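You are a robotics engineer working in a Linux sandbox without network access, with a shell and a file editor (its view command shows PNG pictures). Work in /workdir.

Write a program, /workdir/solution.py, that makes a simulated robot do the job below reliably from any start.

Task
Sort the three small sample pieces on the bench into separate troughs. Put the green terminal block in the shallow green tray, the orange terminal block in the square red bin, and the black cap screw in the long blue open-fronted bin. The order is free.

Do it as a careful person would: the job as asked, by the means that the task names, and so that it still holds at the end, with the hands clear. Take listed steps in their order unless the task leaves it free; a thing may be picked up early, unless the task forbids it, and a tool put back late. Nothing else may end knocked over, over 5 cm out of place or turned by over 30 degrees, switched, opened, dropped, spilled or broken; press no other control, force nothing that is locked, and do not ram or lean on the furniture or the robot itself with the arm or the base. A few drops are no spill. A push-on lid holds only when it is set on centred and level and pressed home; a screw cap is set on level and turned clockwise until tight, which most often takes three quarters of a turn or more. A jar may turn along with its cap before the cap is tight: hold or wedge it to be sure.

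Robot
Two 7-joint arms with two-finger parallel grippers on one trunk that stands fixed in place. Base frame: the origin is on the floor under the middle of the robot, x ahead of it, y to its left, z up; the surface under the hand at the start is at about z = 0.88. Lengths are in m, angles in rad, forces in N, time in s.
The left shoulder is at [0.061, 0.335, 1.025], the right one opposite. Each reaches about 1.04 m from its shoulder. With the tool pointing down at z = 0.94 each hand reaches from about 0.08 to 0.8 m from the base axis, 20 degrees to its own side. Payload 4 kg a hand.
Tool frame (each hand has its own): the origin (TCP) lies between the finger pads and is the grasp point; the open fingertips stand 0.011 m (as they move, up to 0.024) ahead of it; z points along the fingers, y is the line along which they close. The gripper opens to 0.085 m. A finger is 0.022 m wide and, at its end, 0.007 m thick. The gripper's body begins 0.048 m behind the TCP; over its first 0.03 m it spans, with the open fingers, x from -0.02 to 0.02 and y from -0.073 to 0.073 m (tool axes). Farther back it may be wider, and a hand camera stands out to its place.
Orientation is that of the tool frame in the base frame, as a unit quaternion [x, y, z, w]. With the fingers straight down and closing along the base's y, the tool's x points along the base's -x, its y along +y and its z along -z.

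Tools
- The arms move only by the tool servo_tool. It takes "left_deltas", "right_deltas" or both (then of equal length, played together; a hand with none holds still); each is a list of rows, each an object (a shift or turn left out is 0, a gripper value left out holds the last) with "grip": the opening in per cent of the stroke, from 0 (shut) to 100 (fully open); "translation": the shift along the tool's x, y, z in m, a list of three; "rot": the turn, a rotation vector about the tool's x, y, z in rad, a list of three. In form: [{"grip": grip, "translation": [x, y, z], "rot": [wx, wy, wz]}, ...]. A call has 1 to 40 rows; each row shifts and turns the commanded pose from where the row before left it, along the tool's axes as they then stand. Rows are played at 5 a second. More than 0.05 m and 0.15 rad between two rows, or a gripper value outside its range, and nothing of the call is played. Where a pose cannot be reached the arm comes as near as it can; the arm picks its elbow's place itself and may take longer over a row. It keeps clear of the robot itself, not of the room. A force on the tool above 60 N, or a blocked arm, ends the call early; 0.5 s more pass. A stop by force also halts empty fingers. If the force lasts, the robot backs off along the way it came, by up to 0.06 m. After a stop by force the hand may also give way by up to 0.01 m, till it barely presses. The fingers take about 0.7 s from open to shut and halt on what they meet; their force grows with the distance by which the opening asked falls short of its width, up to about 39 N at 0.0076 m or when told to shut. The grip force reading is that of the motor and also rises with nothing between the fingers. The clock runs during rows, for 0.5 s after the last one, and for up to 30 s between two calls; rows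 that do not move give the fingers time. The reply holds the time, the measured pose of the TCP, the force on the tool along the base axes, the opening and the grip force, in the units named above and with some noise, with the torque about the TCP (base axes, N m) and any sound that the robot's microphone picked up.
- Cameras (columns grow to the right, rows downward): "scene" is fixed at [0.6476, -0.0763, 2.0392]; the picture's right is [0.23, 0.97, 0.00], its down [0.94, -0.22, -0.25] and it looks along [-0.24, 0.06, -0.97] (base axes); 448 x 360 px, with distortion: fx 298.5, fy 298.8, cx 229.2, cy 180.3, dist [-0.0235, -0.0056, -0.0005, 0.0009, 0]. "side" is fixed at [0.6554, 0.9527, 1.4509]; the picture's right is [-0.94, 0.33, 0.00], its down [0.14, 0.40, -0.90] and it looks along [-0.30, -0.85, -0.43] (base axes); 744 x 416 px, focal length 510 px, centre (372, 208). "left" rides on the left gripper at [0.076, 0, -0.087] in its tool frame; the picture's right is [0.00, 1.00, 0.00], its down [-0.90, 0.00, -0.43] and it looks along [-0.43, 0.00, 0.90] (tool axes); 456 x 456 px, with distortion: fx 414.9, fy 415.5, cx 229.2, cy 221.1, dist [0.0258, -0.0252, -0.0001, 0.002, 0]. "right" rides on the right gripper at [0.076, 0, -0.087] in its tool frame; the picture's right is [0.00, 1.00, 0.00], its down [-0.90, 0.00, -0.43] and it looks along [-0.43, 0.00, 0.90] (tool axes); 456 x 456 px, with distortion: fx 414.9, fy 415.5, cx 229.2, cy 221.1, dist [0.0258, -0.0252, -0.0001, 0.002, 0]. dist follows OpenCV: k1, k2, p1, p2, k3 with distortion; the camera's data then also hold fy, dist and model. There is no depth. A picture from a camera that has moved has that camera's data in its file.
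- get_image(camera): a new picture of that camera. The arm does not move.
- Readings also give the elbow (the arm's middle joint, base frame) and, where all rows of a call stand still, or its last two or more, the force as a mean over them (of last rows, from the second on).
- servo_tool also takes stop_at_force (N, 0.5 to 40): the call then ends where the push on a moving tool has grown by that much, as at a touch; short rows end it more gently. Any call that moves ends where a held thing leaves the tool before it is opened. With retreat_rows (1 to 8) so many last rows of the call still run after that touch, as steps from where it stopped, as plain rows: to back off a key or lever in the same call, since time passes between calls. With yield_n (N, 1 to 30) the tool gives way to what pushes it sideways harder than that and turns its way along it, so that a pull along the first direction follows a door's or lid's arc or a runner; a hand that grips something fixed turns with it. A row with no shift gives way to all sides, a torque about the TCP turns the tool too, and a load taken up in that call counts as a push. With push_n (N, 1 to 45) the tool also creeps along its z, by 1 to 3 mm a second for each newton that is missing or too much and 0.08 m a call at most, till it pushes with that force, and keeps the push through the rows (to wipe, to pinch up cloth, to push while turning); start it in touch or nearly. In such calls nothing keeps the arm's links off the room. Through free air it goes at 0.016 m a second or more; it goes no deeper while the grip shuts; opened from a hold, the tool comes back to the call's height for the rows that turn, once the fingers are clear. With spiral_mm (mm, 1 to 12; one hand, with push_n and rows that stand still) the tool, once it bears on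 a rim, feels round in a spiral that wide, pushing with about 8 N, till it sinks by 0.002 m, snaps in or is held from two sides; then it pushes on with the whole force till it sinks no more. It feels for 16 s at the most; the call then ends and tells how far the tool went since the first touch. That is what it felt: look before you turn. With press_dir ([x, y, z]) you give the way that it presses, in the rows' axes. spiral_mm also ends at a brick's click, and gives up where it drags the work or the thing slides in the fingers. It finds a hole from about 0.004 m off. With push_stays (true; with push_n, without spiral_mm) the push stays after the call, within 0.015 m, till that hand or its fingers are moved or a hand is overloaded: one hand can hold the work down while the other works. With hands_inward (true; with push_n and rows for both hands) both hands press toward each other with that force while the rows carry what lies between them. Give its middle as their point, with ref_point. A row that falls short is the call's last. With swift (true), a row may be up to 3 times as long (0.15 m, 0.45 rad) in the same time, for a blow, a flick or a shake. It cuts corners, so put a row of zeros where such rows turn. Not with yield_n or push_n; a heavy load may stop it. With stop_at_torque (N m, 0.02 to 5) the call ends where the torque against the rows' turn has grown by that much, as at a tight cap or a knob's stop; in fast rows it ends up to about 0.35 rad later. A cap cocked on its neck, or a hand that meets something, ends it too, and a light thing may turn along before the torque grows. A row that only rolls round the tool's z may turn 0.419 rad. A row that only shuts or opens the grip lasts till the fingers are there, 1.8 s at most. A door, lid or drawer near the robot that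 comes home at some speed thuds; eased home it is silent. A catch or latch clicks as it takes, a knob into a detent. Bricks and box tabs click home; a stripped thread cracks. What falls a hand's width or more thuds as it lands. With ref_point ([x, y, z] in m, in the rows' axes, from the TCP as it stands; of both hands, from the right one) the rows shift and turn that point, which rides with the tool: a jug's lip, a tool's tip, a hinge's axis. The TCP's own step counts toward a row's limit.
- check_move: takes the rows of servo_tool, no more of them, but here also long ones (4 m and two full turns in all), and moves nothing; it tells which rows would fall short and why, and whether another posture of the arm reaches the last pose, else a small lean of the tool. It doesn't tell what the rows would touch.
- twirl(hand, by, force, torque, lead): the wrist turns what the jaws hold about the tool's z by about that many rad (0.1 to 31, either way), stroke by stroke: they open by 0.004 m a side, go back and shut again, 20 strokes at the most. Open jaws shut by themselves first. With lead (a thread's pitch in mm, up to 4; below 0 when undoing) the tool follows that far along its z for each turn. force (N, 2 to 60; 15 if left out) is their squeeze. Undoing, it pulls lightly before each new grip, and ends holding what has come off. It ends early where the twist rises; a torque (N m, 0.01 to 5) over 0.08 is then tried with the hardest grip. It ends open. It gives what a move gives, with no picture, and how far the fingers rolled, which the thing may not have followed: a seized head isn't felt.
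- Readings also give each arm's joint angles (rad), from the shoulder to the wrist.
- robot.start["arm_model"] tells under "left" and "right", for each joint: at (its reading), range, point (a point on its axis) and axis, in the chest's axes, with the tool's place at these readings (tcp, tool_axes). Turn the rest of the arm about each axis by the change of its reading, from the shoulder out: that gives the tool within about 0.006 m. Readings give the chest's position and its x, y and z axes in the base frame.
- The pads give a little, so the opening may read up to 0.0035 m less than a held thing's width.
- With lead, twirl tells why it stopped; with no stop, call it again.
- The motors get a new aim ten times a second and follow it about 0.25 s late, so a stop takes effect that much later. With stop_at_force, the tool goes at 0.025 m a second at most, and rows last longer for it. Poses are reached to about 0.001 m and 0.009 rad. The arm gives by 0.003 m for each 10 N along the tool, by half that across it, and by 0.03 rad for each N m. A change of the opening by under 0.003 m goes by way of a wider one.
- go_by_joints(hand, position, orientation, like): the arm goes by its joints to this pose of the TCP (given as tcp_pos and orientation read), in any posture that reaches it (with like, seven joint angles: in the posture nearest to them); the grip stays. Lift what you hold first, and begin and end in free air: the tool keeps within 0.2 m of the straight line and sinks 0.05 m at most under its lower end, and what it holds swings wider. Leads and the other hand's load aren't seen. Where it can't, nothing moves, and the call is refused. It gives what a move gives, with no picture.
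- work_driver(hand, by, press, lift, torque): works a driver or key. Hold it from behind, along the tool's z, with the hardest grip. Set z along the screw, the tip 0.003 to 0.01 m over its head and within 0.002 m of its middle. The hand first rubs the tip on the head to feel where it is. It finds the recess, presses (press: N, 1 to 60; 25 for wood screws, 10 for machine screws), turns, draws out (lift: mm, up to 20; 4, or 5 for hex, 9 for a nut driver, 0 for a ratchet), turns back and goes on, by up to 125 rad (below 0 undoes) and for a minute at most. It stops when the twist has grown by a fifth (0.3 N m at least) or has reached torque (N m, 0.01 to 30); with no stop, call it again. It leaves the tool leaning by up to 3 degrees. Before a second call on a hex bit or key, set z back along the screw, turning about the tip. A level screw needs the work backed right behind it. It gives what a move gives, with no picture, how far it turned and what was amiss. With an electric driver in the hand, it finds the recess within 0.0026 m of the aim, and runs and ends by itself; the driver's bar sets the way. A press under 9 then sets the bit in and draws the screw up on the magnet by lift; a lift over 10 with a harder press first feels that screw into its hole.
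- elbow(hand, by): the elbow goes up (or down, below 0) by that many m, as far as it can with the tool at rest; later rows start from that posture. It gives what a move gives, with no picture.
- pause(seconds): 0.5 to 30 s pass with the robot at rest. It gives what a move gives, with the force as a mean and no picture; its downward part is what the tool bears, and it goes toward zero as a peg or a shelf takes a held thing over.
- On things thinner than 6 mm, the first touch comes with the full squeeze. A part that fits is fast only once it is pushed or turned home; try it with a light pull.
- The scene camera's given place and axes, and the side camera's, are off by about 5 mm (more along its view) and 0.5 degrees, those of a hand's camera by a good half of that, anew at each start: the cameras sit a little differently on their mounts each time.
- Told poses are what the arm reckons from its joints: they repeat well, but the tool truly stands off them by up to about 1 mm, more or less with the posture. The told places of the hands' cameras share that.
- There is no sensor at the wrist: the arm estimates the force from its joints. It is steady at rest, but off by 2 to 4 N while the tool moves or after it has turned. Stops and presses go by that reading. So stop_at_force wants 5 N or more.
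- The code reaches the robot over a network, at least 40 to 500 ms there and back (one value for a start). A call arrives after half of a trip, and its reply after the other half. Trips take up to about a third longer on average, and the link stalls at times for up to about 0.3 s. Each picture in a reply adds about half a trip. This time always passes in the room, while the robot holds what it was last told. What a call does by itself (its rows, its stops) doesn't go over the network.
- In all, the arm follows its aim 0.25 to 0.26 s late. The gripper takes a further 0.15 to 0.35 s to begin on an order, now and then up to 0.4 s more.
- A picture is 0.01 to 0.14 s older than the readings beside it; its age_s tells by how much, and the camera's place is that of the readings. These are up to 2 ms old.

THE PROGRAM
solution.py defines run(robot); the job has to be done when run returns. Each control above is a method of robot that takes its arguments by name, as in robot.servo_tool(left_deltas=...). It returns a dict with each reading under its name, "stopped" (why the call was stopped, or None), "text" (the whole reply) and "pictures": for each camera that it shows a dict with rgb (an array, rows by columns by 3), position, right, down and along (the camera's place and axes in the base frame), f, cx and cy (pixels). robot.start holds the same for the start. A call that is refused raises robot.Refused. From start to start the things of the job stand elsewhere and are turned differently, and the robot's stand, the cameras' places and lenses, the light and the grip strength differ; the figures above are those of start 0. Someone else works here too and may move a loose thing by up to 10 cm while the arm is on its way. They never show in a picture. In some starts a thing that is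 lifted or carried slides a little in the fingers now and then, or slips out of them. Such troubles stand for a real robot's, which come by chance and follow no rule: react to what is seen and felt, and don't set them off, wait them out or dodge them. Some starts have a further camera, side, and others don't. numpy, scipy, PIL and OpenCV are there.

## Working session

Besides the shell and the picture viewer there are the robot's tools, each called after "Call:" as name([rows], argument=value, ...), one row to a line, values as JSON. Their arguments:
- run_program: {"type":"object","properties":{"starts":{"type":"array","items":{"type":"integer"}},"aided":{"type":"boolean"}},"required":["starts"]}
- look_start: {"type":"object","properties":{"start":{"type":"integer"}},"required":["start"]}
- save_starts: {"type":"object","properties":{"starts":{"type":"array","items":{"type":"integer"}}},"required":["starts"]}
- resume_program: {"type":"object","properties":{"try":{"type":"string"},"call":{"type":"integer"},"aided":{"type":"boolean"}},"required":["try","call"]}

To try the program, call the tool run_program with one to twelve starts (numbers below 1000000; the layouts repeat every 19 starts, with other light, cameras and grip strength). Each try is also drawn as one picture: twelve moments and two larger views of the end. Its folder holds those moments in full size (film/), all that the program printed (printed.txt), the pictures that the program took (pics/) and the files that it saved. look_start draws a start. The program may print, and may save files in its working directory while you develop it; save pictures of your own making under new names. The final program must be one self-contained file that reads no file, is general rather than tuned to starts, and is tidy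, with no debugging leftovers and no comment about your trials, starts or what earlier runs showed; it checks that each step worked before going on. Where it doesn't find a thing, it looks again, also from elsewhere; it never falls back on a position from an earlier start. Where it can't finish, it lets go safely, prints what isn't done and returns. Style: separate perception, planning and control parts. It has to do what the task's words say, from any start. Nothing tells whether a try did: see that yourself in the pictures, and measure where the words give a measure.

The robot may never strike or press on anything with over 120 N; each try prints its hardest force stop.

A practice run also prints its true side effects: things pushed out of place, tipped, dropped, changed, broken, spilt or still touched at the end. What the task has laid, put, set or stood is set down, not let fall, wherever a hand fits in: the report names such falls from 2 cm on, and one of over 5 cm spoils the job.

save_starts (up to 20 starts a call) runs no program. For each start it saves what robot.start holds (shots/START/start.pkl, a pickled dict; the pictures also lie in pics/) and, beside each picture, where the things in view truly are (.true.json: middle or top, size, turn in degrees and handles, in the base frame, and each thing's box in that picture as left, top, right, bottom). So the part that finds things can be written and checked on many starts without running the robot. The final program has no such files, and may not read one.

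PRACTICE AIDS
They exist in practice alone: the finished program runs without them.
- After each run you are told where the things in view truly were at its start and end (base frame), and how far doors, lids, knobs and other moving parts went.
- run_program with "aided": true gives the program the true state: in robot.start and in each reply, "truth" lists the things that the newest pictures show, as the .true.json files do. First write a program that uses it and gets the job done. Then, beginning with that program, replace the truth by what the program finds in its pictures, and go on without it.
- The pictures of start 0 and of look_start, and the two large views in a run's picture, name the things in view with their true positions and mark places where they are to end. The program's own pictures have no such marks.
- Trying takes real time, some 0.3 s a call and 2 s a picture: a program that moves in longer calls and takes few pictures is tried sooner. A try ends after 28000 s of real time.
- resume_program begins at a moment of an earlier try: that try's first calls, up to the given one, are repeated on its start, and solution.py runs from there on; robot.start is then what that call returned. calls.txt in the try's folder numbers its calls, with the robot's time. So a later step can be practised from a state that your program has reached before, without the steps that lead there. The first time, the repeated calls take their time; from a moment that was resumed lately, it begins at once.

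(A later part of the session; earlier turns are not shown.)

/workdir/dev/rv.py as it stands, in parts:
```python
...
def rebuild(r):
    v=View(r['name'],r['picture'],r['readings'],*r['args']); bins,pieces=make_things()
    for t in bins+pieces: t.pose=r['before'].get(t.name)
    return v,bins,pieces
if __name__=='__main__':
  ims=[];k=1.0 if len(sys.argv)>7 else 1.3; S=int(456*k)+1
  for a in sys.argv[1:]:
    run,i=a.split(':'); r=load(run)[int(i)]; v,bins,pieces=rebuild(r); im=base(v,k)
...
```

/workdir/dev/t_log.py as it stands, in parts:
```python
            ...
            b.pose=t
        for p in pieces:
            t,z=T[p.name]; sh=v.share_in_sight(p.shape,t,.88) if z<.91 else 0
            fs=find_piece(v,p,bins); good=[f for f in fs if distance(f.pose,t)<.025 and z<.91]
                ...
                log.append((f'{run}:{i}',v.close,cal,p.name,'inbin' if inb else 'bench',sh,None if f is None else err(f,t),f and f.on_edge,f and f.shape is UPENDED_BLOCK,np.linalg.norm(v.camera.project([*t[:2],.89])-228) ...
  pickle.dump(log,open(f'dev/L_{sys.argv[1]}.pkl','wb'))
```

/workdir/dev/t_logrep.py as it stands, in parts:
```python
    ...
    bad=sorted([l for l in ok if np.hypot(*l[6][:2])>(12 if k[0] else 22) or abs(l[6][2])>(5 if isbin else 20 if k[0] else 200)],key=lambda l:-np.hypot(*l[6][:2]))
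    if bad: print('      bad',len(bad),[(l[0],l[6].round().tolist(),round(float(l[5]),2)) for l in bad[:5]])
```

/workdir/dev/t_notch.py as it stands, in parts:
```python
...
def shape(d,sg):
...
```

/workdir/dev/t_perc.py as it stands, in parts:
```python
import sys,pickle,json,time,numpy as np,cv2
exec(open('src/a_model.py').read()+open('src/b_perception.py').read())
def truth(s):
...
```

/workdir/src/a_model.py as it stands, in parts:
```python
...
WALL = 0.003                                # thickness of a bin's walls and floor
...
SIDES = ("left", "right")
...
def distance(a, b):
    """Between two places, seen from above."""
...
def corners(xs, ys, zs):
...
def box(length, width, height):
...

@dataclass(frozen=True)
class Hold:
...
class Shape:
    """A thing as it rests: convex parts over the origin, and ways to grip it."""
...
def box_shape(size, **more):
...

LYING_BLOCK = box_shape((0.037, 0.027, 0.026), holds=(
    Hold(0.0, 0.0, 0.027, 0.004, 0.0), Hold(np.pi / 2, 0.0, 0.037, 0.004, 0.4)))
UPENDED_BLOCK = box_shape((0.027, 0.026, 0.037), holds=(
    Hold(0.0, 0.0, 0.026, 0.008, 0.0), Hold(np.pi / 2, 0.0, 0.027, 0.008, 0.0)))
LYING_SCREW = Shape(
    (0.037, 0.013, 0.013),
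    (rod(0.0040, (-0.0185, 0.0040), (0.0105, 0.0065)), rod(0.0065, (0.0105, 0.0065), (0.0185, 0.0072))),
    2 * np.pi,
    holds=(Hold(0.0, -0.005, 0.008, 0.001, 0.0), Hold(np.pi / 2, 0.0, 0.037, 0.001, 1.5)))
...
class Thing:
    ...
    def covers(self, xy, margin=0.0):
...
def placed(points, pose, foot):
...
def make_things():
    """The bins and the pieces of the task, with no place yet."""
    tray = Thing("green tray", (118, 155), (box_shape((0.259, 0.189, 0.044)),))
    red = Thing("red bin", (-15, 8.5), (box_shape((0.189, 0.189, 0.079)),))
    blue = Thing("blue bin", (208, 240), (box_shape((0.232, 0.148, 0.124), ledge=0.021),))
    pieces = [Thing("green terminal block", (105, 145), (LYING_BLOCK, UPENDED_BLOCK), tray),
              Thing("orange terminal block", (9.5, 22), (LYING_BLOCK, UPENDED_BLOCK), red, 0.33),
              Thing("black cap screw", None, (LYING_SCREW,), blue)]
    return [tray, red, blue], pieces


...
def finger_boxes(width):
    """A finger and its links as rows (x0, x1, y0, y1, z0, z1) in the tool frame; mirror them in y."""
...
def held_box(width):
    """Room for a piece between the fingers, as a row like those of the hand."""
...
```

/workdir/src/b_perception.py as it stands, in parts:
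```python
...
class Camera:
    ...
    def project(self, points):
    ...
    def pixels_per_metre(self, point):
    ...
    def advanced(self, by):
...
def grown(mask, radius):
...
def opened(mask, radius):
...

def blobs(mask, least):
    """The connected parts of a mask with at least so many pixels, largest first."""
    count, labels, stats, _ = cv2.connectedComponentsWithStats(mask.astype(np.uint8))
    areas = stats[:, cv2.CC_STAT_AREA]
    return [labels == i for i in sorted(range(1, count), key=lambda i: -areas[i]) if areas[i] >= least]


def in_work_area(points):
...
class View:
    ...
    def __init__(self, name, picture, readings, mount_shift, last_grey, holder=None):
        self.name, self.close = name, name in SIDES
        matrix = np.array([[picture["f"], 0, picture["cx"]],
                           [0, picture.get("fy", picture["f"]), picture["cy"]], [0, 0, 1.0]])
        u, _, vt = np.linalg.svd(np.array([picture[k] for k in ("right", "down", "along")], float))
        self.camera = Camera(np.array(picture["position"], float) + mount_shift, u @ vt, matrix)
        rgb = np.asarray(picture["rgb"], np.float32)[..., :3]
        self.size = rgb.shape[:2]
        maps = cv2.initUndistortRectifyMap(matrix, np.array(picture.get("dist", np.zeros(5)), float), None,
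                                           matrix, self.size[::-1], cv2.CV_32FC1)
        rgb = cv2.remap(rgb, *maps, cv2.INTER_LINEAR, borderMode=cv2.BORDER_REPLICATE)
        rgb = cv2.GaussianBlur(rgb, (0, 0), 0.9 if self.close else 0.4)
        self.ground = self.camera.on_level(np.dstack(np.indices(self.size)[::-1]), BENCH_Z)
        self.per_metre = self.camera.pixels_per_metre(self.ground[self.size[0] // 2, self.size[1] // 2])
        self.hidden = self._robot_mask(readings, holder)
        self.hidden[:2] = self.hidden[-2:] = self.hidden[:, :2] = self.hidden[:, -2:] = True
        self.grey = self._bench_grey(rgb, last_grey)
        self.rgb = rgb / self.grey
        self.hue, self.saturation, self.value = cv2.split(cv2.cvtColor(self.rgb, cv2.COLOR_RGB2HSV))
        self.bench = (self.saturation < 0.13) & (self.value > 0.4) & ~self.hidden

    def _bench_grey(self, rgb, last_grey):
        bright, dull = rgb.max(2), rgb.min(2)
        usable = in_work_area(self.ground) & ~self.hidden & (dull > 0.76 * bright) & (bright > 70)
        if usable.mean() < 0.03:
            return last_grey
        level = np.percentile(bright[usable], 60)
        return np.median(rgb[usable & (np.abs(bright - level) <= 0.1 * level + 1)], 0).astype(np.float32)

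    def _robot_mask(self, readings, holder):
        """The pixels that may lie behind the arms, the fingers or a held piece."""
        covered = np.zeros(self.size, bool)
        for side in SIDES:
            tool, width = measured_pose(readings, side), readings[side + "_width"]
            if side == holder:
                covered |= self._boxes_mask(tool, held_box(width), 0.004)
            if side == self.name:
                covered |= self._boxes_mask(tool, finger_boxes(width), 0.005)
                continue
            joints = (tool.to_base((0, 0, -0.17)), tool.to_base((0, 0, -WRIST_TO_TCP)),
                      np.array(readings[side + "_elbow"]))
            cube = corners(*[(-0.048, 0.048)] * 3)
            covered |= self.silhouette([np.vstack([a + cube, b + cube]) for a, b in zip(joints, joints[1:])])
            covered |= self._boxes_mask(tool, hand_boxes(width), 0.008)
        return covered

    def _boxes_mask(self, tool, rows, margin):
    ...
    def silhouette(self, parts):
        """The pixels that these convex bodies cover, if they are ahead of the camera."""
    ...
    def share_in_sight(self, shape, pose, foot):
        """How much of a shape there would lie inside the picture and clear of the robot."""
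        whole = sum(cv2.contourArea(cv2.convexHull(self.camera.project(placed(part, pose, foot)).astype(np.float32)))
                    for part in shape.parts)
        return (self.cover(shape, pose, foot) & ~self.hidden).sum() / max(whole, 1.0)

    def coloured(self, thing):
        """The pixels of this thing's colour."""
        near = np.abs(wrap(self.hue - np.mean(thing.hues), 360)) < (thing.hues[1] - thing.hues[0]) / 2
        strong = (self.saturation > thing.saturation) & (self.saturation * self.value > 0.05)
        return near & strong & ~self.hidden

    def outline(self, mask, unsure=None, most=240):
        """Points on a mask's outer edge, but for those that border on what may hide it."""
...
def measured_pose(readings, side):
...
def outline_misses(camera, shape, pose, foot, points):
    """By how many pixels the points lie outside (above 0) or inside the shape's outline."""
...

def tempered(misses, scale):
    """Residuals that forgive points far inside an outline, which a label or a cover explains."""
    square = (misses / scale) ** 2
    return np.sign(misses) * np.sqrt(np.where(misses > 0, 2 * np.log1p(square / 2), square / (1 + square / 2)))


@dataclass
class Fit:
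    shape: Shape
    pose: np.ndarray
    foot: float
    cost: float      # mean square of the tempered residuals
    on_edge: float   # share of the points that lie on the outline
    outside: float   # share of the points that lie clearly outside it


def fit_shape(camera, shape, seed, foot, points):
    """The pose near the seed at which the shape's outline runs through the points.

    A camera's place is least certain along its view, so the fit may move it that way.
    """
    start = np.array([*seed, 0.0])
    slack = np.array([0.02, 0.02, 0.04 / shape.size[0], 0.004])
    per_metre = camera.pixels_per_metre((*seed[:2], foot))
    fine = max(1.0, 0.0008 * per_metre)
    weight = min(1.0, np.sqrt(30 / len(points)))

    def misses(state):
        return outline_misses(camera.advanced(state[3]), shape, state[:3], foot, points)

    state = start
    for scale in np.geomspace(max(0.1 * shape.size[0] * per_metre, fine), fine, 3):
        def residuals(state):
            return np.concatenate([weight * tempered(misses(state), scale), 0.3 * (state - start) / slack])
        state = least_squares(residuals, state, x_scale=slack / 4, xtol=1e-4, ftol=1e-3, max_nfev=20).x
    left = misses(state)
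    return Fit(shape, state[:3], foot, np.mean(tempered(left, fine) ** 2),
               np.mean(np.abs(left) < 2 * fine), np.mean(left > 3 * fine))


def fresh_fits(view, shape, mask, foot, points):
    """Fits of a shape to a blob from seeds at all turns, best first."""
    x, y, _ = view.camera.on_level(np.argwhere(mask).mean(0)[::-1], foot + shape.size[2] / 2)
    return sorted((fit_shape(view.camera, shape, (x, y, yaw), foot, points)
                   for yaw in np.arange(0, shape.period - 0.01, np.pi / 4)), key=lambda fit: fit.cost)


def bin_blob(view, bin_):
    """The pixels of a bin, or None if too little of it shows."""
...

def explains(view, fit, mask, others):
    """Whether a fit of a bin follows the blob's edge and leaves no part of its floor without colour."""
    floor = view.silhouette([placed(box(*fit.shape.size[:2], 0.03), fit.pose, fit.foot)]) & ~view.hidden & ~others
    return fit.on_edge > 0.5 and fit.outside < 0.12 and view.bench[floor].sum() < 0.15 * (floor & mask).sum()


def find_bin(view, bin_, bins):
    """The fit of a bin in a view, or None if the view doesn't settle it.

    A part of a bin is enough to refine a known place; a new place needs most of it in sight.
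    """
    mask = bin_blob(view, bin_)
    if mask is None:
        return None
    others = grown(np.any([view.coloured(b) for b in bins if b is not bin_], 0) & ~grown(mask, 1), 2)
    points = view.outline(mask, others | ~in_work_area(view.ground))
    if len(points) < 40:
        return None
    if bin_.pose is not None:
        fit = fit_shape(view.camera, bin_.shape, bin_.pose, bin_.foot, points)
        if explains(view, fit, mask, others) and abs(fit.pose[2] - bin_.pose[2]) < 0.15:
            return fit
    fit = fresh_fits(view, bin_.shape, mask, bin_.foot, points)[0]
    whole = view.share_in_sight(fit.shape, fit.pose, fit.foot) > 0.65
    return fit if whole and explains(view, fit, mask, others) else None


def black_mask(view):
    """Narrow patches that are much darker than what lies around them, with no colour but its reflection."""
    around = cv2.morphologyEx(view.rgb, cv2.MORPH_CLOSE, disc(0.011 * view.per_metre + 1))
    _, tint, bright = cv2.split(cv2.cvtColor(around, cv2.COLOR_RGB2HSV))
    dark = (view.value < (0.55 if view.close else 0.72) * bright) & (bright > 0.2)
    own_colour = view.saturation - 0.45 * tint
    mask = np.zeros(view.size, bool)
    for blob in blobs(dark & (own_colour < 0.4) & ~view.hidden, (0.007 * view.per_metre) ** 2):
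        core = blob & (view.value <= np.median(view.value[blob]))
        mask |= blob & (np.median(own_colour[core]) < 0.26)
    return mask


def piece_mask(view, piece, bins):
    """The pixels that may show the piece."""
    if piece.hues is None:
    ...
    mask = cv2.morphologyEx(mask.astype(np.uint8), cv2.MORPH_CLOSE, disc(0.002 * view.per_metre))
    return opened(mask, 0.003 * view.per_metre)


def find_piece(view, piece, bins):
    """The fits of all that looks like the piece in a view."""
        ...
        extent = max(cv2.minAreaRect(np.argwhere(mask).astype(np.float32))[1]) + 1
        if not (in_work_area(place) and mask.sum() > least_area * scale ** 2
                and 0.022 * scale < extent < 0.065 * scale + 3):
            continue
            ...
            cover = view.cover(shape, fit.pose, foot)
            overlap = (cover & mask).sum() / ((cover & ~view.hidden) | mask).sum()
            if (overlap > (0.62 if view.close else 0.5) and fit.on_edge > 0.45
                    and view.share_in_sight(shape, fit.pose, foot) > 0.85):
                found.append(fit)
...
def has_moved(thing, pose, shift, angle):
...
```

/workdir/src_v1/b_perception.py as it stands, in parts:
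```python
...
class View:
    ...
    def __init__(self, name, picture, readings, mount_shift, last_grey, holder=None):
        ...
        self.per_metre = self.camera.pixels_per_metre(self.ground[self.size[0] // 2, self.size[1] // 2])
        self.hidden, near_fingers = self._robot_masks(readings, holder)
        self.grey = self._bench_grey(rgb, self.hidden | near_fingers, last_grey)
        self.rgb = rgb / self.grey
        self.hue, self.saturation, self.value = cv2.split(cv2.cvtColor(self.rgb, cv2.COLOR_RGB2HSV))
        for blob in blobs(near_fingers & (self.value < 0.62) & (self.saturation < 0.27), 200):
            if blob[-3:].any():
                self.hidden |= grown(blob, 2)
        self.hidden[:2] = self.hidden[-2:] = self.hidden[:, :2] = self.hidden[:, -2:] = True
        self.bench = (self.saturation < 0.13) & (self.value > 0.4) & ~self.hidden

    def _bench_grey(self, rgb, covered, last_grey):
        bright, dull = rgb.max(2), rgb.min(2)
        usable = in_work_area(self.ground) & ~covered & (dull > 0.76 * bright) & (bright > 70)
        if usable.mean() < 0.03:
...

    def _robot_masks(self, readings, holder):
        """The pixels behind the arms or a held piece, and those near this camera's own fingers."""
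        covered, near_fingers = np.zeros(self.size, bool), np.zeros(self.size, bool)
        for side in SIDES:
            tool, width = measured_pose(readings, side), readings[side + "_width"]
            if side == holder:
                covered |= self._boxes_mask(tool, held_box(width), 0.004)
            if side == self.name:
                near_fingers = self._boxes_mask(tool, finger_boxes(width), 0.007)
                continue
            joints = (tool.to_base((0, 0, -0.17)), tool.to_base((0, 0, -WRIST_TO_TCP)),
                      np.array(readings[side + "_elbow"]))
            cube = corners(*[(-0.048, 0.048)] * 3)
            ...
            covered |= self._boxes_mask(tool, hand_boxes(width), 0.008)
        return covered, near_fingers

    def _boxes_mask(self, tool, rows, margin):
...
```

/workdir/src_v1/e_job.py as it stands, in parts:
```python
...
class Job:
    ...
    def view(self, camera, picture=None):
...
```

```bash
cd /workdir && python3 - <<'E'
s=open('src/a_model.py').read()
s=s.replace('''LYING_BLOCK = box_shape''','''def open_fronted_shape(facing):
    """The blue bin, with its low front wall toward its own +x (facing 1) or -x (facing -1)."""
    length, width, height = size = (0.231, 0.149, 0.124)
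    front, side = facing * length / 2, width / 2
    parts = [box(length, width, 0.067), corners((-front, -front + facing * WALL), (-side, side), (0.0, height))]
    parts += [corners((-front, front), (sign * side, sign * (side - 0.011)), (0.0, height)) for sign in (-1, 1)]
    return Shape(size, tuple(parts), np.pi, ledge=0.021)


LYING_BLOCK = box_shape''')
s=s.replace("(box_shape((0.232, 0.148, 0.124), ledge=0.021),)","(open_fronted_shape(1), open_fronted_shape(-1))")
open('src/a_model.py','w').write(s)
s=open('src/b_perception.py').read()
def sub(a,b,cnt=1):
    global s
    assert s.count(a)>=1,a
    s=s.replace(a,b,cnt)
def between(a,b,new):
    global s
    i=s.index(a); j=s.index(b,i); s=s[:i]+new+s[j:]
between("def tempered","@dataclass",'''def tempered(misses, scale):
    """Residuals that make light of points far off an outline, which a label or a cover explains."""
    return np.sign(misses) * np.sqrt(2 * np.log1p((misses / scale) ** 2 / 2))


''')
between("        whole = sum(cv2","    def coloured",'''        seen = self.camera.project(placed(np.vstack(shape.parts), pose, foot))
        whole = cv2.contourArea(cv2.convexHull(seen.astype(np.float32)))
        in_sight = self.silhouette([placed(np.vstack(shape.parts), pose, foot)]) & ~self.hidden
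        return in_sight.sum() / max(whole, 1.0)

''')
between("def explains","def black_mask",'''def explains(view, fit, mask, others):
    """Whether a fit of a bin follows the blob's edge, takes in the blob and takes in next to no bench."""
    cover = view.cover(fit.shape, fit.pose, fit.foot)
    margin = 0.006 * view.per_metre + 1
    stray = mask & ~grown(cover, margin)
    bare = view.bench & ~grown(~cover | others, margin)
    return fit.on_edge > 0.6 and stray.sum() < 0.03 * mask.sum() and bare.sum() < 0.1 * mask.sum()


def find_bin(view, bin_, bins):
    """The fit of a bin in a view, or None if the view doesn't settle it.

    A part of a bin is enough to refine a known place; a new place needs much of it in sight.
    """
    mask = bin_blob(view, bin_)
    if mask is None:
        return None
    others = grown(np.any([view.coloured(b) for b in bins if b is not bin_], 0) & ~grown(mask, 1), 2)
    points = view.outline(mask, others | ~in_work_area(view.ground))
    if len(points) < 40:
        return None
    fits = []
    if bin_.pose is not None:
        fits = [fit_shape(view.camera, shape, bin_.pose, bin_.foot, points) for shape in bin_.shapes]
        fit = min(fits, key=lambda fit: fit.cost)
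        if not has_moved(bin_, fit.pose, 0.025, 0.1) and explains(view, fit, mask, others):
            return fit
    fits += [fresh_fits(view, shape, mask, bin_.foot, points)[0] for shape in bin_.shapes]
    fit = min(fits, key=lambda fit: fit.cost)
    much = view.share_in_sight(fit.shape, fit.pose, fit.foot) > 0.5
    return fit if much and explains(view, fit, mask, others) else None


''')
open('src/b_perception.py','w').write(s)

t=open('dev/t_log.py').read()
i=t.index("        for p in pieces:\n            t,z"); j=t.index("  pickle.dump")
t=t[:i]+'''        F={p.name:find_piece(v,p,bins) for p in pieces}
        for nm,fs,tn,shape in(('block',F['green terminal block']+F['orange terminal block'],'terminal block',LYING_BLOCK),('screw',F['black cap screw'],'cap screw',LYING_SCREW)):
            ts=[np.array([*t['centre'][:2],np.radians(t.get('yaw',0))]) for t in r['truth'] if t['name']==tn and t['centre'][2]<.91]
            for f in fs:
                if not any(distance(f.pose,t)<.025 for t in ts): log.append((f'{run}:{i}',v.close,cal,nm,'false',0,f.pose,f.on_edge,f.outside))
            for t in ts:
                good=[f for f in fs if distance(f.pose,t)<.025]; sh=v.share_in_sight(shape,t,.88)
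                if sh>.9 or good:
                    f=good[0] if good else None; inb=[b.name[:2] for b in bins if b.covers(t)]
                    log.append((f'{run}:{i}',v.close,cal,nm,'in '+inb[0] if inb else 'bench',sh,None if f is None else err(f,t),f and f.on_edge,f and f.shape is UPENDED_BLOCK,np.linalg.norm(v.camera.project([*t[:2],.89])-228)))
'''+t[j:]
open('dev/t_log.py','w').write(t)
E
export OMP_NUM_THREADS=1; time (python3 dev/t_log.py a 5.4 6.0 6.12 & python3 dev/t_log.py b 6.6 6.8; wait); python3 dev/t_logrep.py
```

```text
scene block bench n 45 found 36 | central 45 missed ['6.0:3', '6.0:13', '6.0:15', '6.0:17', '6.0:19', '6.0:37', '6.0:44', '6.0:46'] 9
      central cal err p50/p90/max [10.5 13.  17.3] yaw [ 2.9 10.1 45. ] upended 1
scene block in gr n 13 found 13 | central 13 missed [] 0
      central cal err p50/p90/max [11.4 11.9 12.5] yaw [ 2.7  8.5 10.8] upended 0
scene block in re n 21 found 21 | central 21 missed [] 0
      central cal err p50/p90/max [12.1 15.3 16. ] yaw [ 4.7  6.6 12.9] upended 0
scene blue bin far n 47 found 45 | central 46 missed ['6.12:35'] 1
      central cal err p50/p90/max [16.1 17.7 18. ] yaw [0.8 1.2 1.3]  
scene blue bin near n 47 found 47 | central 46 missed [] 0
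      central cal err p50/p90/max [16.1 17.7 18. ] yaw [0.8 1.2 1.3]  
scene green tray far n 47 found 47 | central 47 missed [] 0
      central cal err p50/p90/max [11.6 12.5 12.8] yaw [0.1 0.2 0.2]  
scene green tray near n 47 found 47 | central 47 missed [] 0
      central cal err p50/p90/max [11.6 12.5 12.8] yaw [0.1 0.2 0.3]  
scene red bin far n 47 found 47 | central 47 missed [] 0
      central cal err p50/p90/max [ 8.6 12.5 12.8] yaw [0.2 0.7 0.9]  
scene red bin near n 47 found 47 | central 47 missed [] 0
      central cal err p50/p90/max [ 8.6 12.6 12.8] yaw [0.2 0.7 0.9]  
scene screw bench n 18 found 17 | central 18 missed ['6.8:23'] 1
      central cal err p50/p90/max [11.5 12.8 13. ] yaw [0.7 4.6 5.4] upended 0
scene screw false 44 [('5.4:0', [0.3, 0.05]), ('6.0:0', [0.42, 0.18]), ('6.0:3', [0.41, 0.17]), ('6.0:15', [0.74, 0.46]), ('6.0:15', [0.4, 0.11]), ('6.0:17', [0.74, 0.46])]
scene screw in bl n 13 found 7 | central 13 missed ['5.4:20', '5.4:25', '5.4:29', '6.0:54', '6.0:59', '6.12:27'] 6
      central cal err p50/p90/max [ 9.3 13.5 13.7] yaw [1.2 1.3 1.4] upended 0
hand block bench n 70 found 64 | central 62 missed ['5.4:17', '6.12:6', '6.12:10', '6.6:14', '6.6:19'] 5
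      central cal err p50/p90/max [1.9 2.8 3.8] yaw [0.3 1.1 1.8] upended 3
      bad 1 [('5.4:19', [-9.0, -22.0, -0.0], 0.79)]
hand block in gr n 22 found 17 | central 9 missed ['6.0:57'] 1
      central cal err p50/p90/max [0.8 2.2 2.4] yaw [0.5 0.9 1.1] upended 2
hand block in re n 9 found 9 | central 8 missed [] 0
      central cal err p50/p90/max [1.7 4.5 5. ] yaw [0.5 0.9 1.2] upended 0
hand blue bin far n 66 found 29 | central 36 missed ['5.4:1', '6.0:1', '6.0:10', '6.0:12', '6.0:45', '6.12:18', '6.6:29', '6.6:31'] 9
      central cal err p50/p90/max [ 2.9 29.  59. ] yaw [0.2 0.6 0.7]  
      bad 6 [('6.12:1', [-72.0, 5.0, -1.0], 0.06), ('6.6:32', [-7.0, -59.0, 0.0], 0.48), ('5.4:10', [5.0, -55.0, 0.0], 0.45), ('6.0:43', [17.0, 27.0, -0.0], 0.42), ('6.12:21', [-27.0, -0.0, -1.0], 0.6)]
hand blue bin near n 66 found 52 | central 36 missed ['6.0:1'] 1
      central cal err p50/p90/max [ 2.4  5.5 59. ] yaw [0.2 0.6 0.8]  
      bad 1 [('6.6:32', [-7.0, -59.0, 0.0], 0.48)]
hand green tray far n 96 found 28 | central 35 missed ['5.4:26', '6.0:55', '6.12:1', '6.6:24', '6.6:49', '6.8:10', '6.8:32', '6.8:35'] 9
      central cal err p50/p90/max [ 1.4  8.1 47.2] yaw [ 0.3  0.6 89.8]  
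      bad 5 [('6.0:28', [4.0, 55.0, -0.0], 0.26), ('6.6:40', [36.0, -31.0, 90.0], 0.46), ('6.0:29', [-5.0, -45.0, -1.0], 0.26), ('6.0:24', [-2.0, -31.0, -0.0], 0.42), ('6.12:2', [26.0, -3.0, 0.0], 0.65)]
hand green tray near n 96 found 73 | central 35 missed ['6.0:55', '6.6:49', '6.8:32'] 3
      central cal err p50/p90/max [1.6 6.6 9.1] yaw [0.3 0.5 0.6]  
      bad 4 [('6.12:2', [26.0, -3.0, 0.0], 0.65), ('6.0:35', [18.0, 7.0, 0.0], 0.16), ('6.8:47', [13.0, 4.0, -6.0], 0.3), ('6.12:11', [9.0, 6.0, 5.0], 0.05)]
hand red bin far n 46 found 15 | central 22 missed ['5.4:2', '5.4:21', '6.0:32', '6.0:38', '6.12:28', '6.6:4', '6.6:10'] 7
      central cal err p50/p90/max [ 1.2  1.6 30.3] yaw [0.3 0.5 1. ]  
      bad 1 [('6.8:19', [-0.0, -30.0, 0.0], 0.63)]
hand red bin near n 46 found 37 | central 22 missed ['6.6:4'] 1
      central cal err p50/p90/max [ 1.3  5.5 14.5] yaw [0.3 0.5 1. ]  
      bad 1 [('6.8:19', [2.0, 14.0, 0.0], 0.63)]
hand screw bench n 32 found 25 | central 21 missed ['5.4:1', '6.0:5', '6.12:5'] 3
      central cal err p50/p90/max [1.3 1.9 1.9] yaw [0.4 1.  1. ] upended 0
hand screw in bl n 25 found 23 | central 22 missed ['6.0:52'] 1
      central cal err p50/p90/max [1.5 3.8 6.9] yaw [0.4 0.9 0.9] upended 0
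real	1m14.122s
user	2m22.331s
sys	0m1.836s
```

```bash
cd /workdir && python3 - <<'E'
s=open('dev/rv.py').read()
s=s.replace("    for t in bins+pieces: t.pose=r['before'].get(t.name)\n","""    for t in bins+pieces: t.pose=r['before'].get(t.name)
    NM={'green pass tray':0,'red reject bin':1,'screw bin':2}
    for t in r['truth'] or []:
        if t['name'] in NM: bins[NM[t['name']]].pose=np.array([*t['centre'][:2],np.radians(t['yaw']+90*(t['name']=='screw bin'))])
""")
open('dev/rv.py','w').write(s)
E
python3 dev/rv.py 6.6:32 6.12:2 6.8:19 6.0:55 6.6:49 6.6:4 5.4:19 5.4:17 6.12:6 6.0:57 6.0:5 6.0:52
```

```text
(no output)
```

View /workdir/view/a.png

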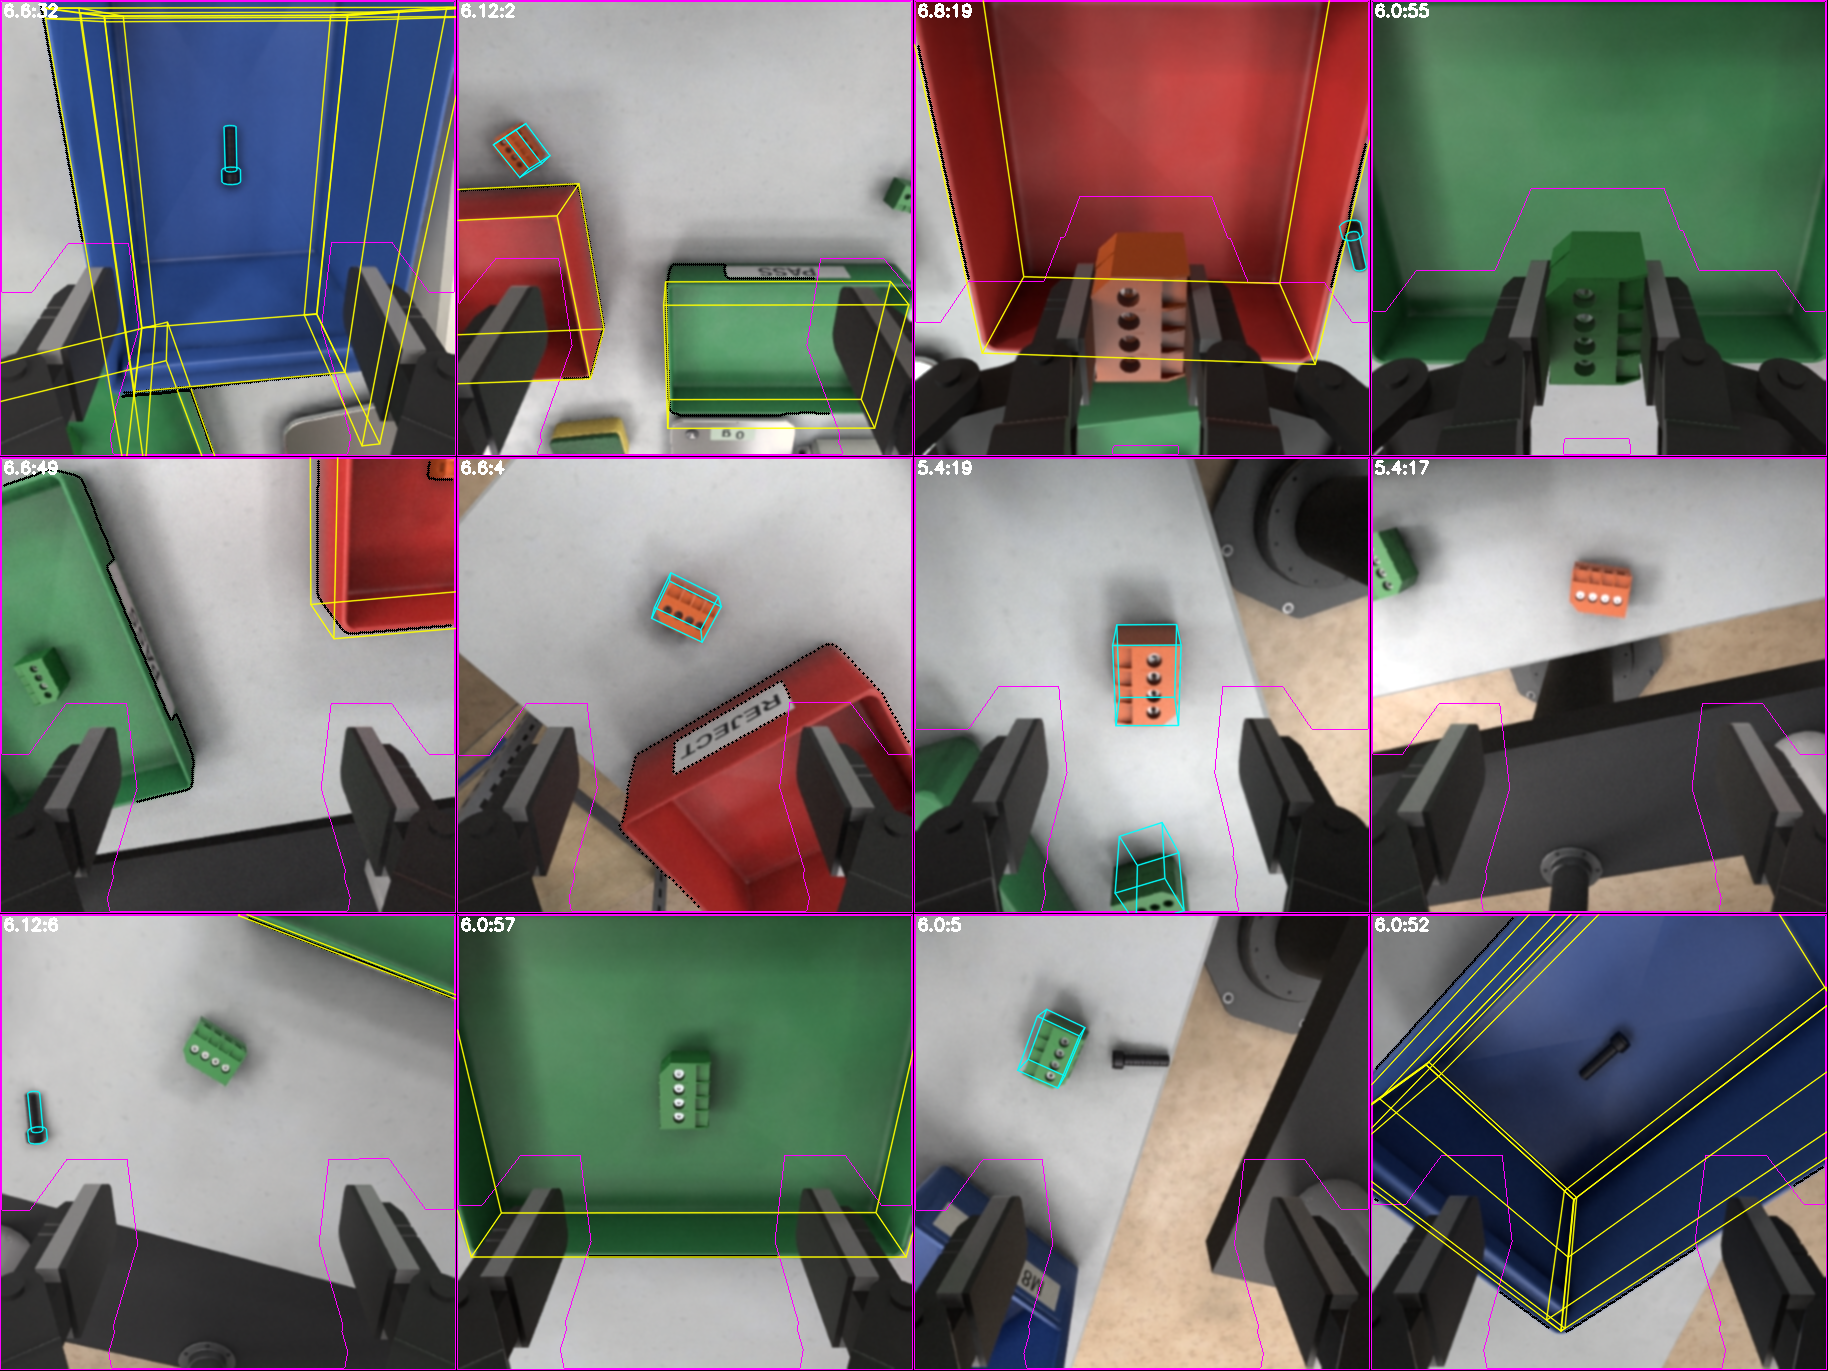

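```bash
cd /workdir && python3 - <<'E'
s=open('src/b_perception.py').read()
def sub(a,b,cnt=1):
    global s
    assert s.count(a)>=1,a
    s=s.replace(a,b,cnt)
def between(a,b,new):
    global s
    i=s.index(a); j=s.index(b,i); s=s[:i]+new+s[j:]
between("        self.hidden = self._robot_mask","    def _bench_grey",'''        self.hidden, near_fingers = self._robot_masks(readings, holder)
        self.grey = self._bench_grey(rgb, self.hidden | near_fingers, last_grey)
        self.rgb = rgb / self.grey
        self.hue, self.saturation, self.value = cv2.split(cv2.cvtColor(self.rgb, cv2.COLOR_RGB2HSV))
        self.hidden |= grown(opened(near_fingers & (self.value < 0.7) & (self.saturation < 0.3), 1), 2)
        self.hidden[:2] = self.hidden[-2:] = self.hidden[:, :2] = self.hidden[:, -2:] = True
        self.bench = (self.saturation < 0.13) & (self.value > 0.4) & ~self.hidden

''')
sub("def _bench_grey(self, rgb, last_grey)","def _bench_grey(self, rgb, covered, last_grey)")
sub("& ~self.hidden & (dull","& ~covered & (dull")
between("    def _robot_mask","            joints = (",'''    def _robot_masks(self, readings, holder):
        """The pixels behind the arms or a held piece, and those near this camera's own fingers."""
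        covered, near_fingers = np.zeros(self.size, bool), np.zeros(self.size, bool)
        for side in SIDES:
            tool, width = measured_pose(readings, side), readings[side + "_width"]
            if side == holder:
                covered |= self._boxes_mask(tool, held_box(width), 0.002)
            if side == self.name:
                near_fingers = self._boxes_mask(tool, finger_boxes(width), 0.006)
                covered |= self._boxes_mask(tool, finger_boxes(width)[:1], 0.001)
                continue
''')
sub("        return covered\n","        return covered, near_fingers\n")
between("def tempered","@dataclass",'''def tempered(misses, scale):
    """Residuals that forgive points far inside an outline, which a label or a cover explains."""
    square = (misses / scale) ** 2
    return np.sign(misses) * np.sqrt(np.where(misses > 0, 2 * np.log1p(square / 2), square / (1 + square / 3)))


''')
sub('''    outside: float   # share of the points that lie clearly outside it
''','''    spread: float    # how far the place could be off along its least certain direction
''')
between("    start = np.array([*seed, 0.0])","def fresh_fits",'''    start = np.array([*seed, 0.0])
    slack = np.array([0.03, 0.03, 0.06 / shape.size[0], 0.003])
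    per_metre = camera.pixels_per_metre((*seed[:2], foot))
    fine = max(1.0, 0.0008 * per_metre)
    weight = min(1.0, np.sqrt(30 / len(points)))

    def misses(state):
        return outline_misses(camera.advanced(state[3]), shape, state[:3], foot, points)

    state = start
    for scale in np.geomspace(max(0.1 * shape.size[0] * per_metre, fine), fine, 3):
        def residuals(state):
            return np.concatenate([weight * tempered(misses(state), scale), (state - start) / slack * fine / scale])
        result = least_squares(residuals, state, x_scale=slack / 4, xtol=1e-4, ftol=1e-3, max_nfev=20)
        state = result.x
    scatter = np.linalg.inv(result.jac.T @ result.jac)[:2, :2]
    return Fit(shape, state[:3], foot, 2 * result.cost / (weight ** 2 * len(points)),
               np.mean(np.abs(misses(state)) < 2 * fine), np.sqrt(np.linalg.eigvalsh(scatter)[-1]))


''')
sub("(state - start) / slack * fine / scale])","(state - start) / slack * pull])")
sub("        def residuals(state):\n","        pull = np.array([fine / scale] * 3 + [1.0])\n\n        def residuals(state):\n")
sub('''def blobs(mask, least):''','''def filled(mask):
    contours, _ = cv2.findContours(mask.astype(np.uint8), cv2.RETR_EXTERNAL, cv2.CHAIN_APPROX_SIMPLE)
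    return cv2.drawContours(np.zeros(mask.shape, np.uint8), contours, -1, 1, cv2.FILLED) > 0


def blobs(mask, least):''')
sub("    return opened(mask, 0.003 * view.per_metre)","    return opened(filled(mask), 0.003 * view.per_metre)")
sub('''        if not (in_work_area(place) and mask.sum() > least_area * scale ** 2
                and 0.022 * scale < extent < 0.065 * scale + 3):''','''        if not (in_work_area(place) and mask.sum() > least_area * scale ** 2
                and 0.022 * scale < extent < 0.065 * scale + 3) or view.hidden[grown(mask, 1)].mean() > 0.01:''')
sub('''            overlap = (cover & mask).sum() / ((cover & ~view.hidden) | mask).sum()
            if (overlap > (0.62 if view.close else 0.5) and fit.on_edge > 0.45
                    and view.share_in_sight(shape, fit.pose, foot) > 0.85):''','''            if (cover & mask).sum() > (0.62 if view.close else 0.5) * (cover | mask).sum() and fit.on_edge > 0.45:''')
open('src/b_perception.py','w').write(s)
t=open('dev/t_log.py').read().replace('f.outside','f.spread'); open('dev/t_log.py','w').write(t)
t=open('dev/t_perc.py').read().replace('f.outside','f.spread'); open('dev/t_perc.py','w').write(t)
t=open('dev/t_logrep.py').read().replace("round(float(l[5]),2))","round(float(l[5]),2),round(1000*float(l[8]),1))"); open('dev/t_logrep.py','w').write(t)
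E
export OMP_NUM_THREADS=1; time (python3 dev/t_log.py a 5.4 6.0 6.12 & python3 dev/t_log.py b 6.6 6.8; wait); python3 dev/t_logrep.py
```

```text
scene block bench n 45 found 35 | central 45 missed ['6.0:0', '6.0:3', '6.0:13', '6.0:15', '6.0:17', '6.0:19', '6.0:37', '6.0:44'] 10
      central cal err p50/p90/max [10.8 12.4 15.2] yaw [ 2.8 10.6 36.4] upended 0
scene block in gr n 13 found 13 | central 13 missed [] 0
      central cal err p50/p90/max [11.3 11.9 12.5] yaw [2.6 8.  8.4] upended 0
scene block in re n 21 found 21 | central 21 missed [] 0
      central cal err p50/p90/max [12.7 15.9 16.2] yaw [ 5.5  8.9 12.9] upended 0
scene blue bin far n 47 found 45 | central 46 missed ['6.12:35'] 1
      central cal err p50/p90/max [10.6 12.5 13.3] yaw [1.  2.  2.4]  
scene blue bin near n 47 found 47 | central 46 missed [] 0
      central cal err p50/p90/max [10.5 12.4 13.4] yaw [0.9 2.1 2.5]  
scene green tray far n 47 found 47 | central 47 missed [] 0
      central cal err p50/p90/max [11.5 11.7 11.9] yaw [0.1 0.2 0.3]  
scene green tray near n 47 found 47 | central 47 missed [] 0
      central cal err p50/p90/max [11.5 11.7 11.9] yaw [0.1 0.2 0.3]  
scene red bin far n 47 found 47 | central 47 missed [] 0
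      central cal err p50/p90/max [12.3 15.7 17. ] yaw [0.3 0.7 0.9]  
scene red bin near n 47 found 47 | central 47 missed [] 0
      central cal err p50/p90/max [12.3 15.7 16.9] yaw [0.3 0.7 0.9]  
scene screw bench n 18 found 17 | central 18 missed ['6.8:23'] 1
      central cal err p50/p90/max [11.5 13.9 13.9] yaw [0.8 4.6 5.3] upended 0
scene screw false 40 [('5.4:0', [0.3, 0.05]), ('6.0:3', [0.42, 0.18]), ('6.0:15', [0.4, 0.11]), ('6.0:19', [0.4, 0.11]), ('6.0:37', [0.39, 0.05]), ('6.0:44', [0.39, 0.05])]
scene screw in bl n 13 found 7 | central 13 missed ['5.4:20', '5.4:25', '5.4:29', '6.0:54', '6.0:59', '6.12:27'] 6
      central cal err p50/p90/max [ 9.3 13.5 13.6] yaw [1.1 1.2 1.4] upended 0
hand block bench n 70 found 68 | central 62 missed [] 0
      central cal err p50/p90/max [1.4 2.2 3.2] yaw [0.4 1.4 5.3] upended 0
hand block in gr n 22 found 19 | central 9 missed [] 0
      central cal err p50/p90/max [2.6 4.5 6.5] yaw [0.7 1.6 3.3] upended 0
      bad 2 [('6.8:62', [2.0, 15.0, -7.0], 1.05, 0.0), ('6.8:58', [6.0, 7.0, -89.0], 1.04, 0.0)]
hand block in re n 11 found 9 | central 10 missed ['6.8:47', '6.8:63'] 2
      central cal err p50/p90/max [1.7 4.2 5.8] yaw [0.8 3.1 6. ] upended 0
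hand blue bin far n 68 found 34 | central 38 missed ['6.0:1', '6.12:21', '6.6:1', '6.6:31', '6.8:4'] 5
      central cal err p50/p90/max [2.7 3.2 7.7] yaw [0.2 0.5 0.7]  
      bad 1 [('6.8:55', [-0.0, -90.0, 0.0], 0.15, 30.0)]
hand blue bin near n 68 found 51 | central 38 missed ['6.0:1', '6.12:21'] 2
      central cal err p50/p90/max [2.6 3.1 3.3] yaw [0.2 0.5 0.7]  
hand green tray far n 109 found 27 | central 42 missed ['5.4:1', '5.4:13', '5.4:26', '6.0:24', '6.12:7', '6.12:8', '6.6:24', '6.6:49'] 15
      central cal err p50/p90/max [ 1.4  2.4 49.5] yaw [ 0.3  0.5 89.8]  
      bad 1 [('6.8:46', [-29.0, -40.0, -90.0], 0.67, 1.5)]
hand green tray near n 109 found 77 | central 42 missed ['6.6:49', '6.8:32'] 2
      central cal err p50/p90/max [ 1.6  4.1 12.4] yaw [0.2 0.5 0.7]  
      bad 3 [('6.12:14', [16.0, -1.0, -0.0], 0.06, 30.0), ('6.8:47', [13.0, 3.0, -6.0], 0.33, 1.6), ('6.6:24', [-12.0, -1.0, -0.0], 0.47, 30.0)]
hand red bin far n 46 found 20 | central 25 missed ['6.0:36', '6.12:2', '6.6:2', '6.8:47', '6.8:63'] 5
      central cal err p50/p90/max [1.1 1.9 3.3] yaw [0.2 0.5 0.6]  
hand red bin near n 46 found 36 | central 25 missed ['6.8:47', '6.8:63'] 2
      central cal err p50/p90/max [1.1 1.8 3.2] yaw [0.3 0.5 0.6]  
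hand screw bench n 32 found 31 | central 21 missed [] 0
      central cal err p50/p90/max [1.2 1.9 1.9] yaw [0.4 1.  1.1] upended 0
hand screw in bl n 25 found 24 | central 22 missed [] 0
      central cal err p50/p90/max [1.4 1.8 2. ] yaw [0.3 0.7 0.9] upended 0
real	1m12.866s
user	2m19.526s
sys	0m1.756s
```

```bash
cd /workdir && python3 dev/rv.py 6.8:46 6.8:47 6.12:21 6.8:62 6.8:58 6.6:24 6.0:1 6.0:3 6.0:37 5.4:0 6.8:23 6.12:35
```

```text
(no output)
```

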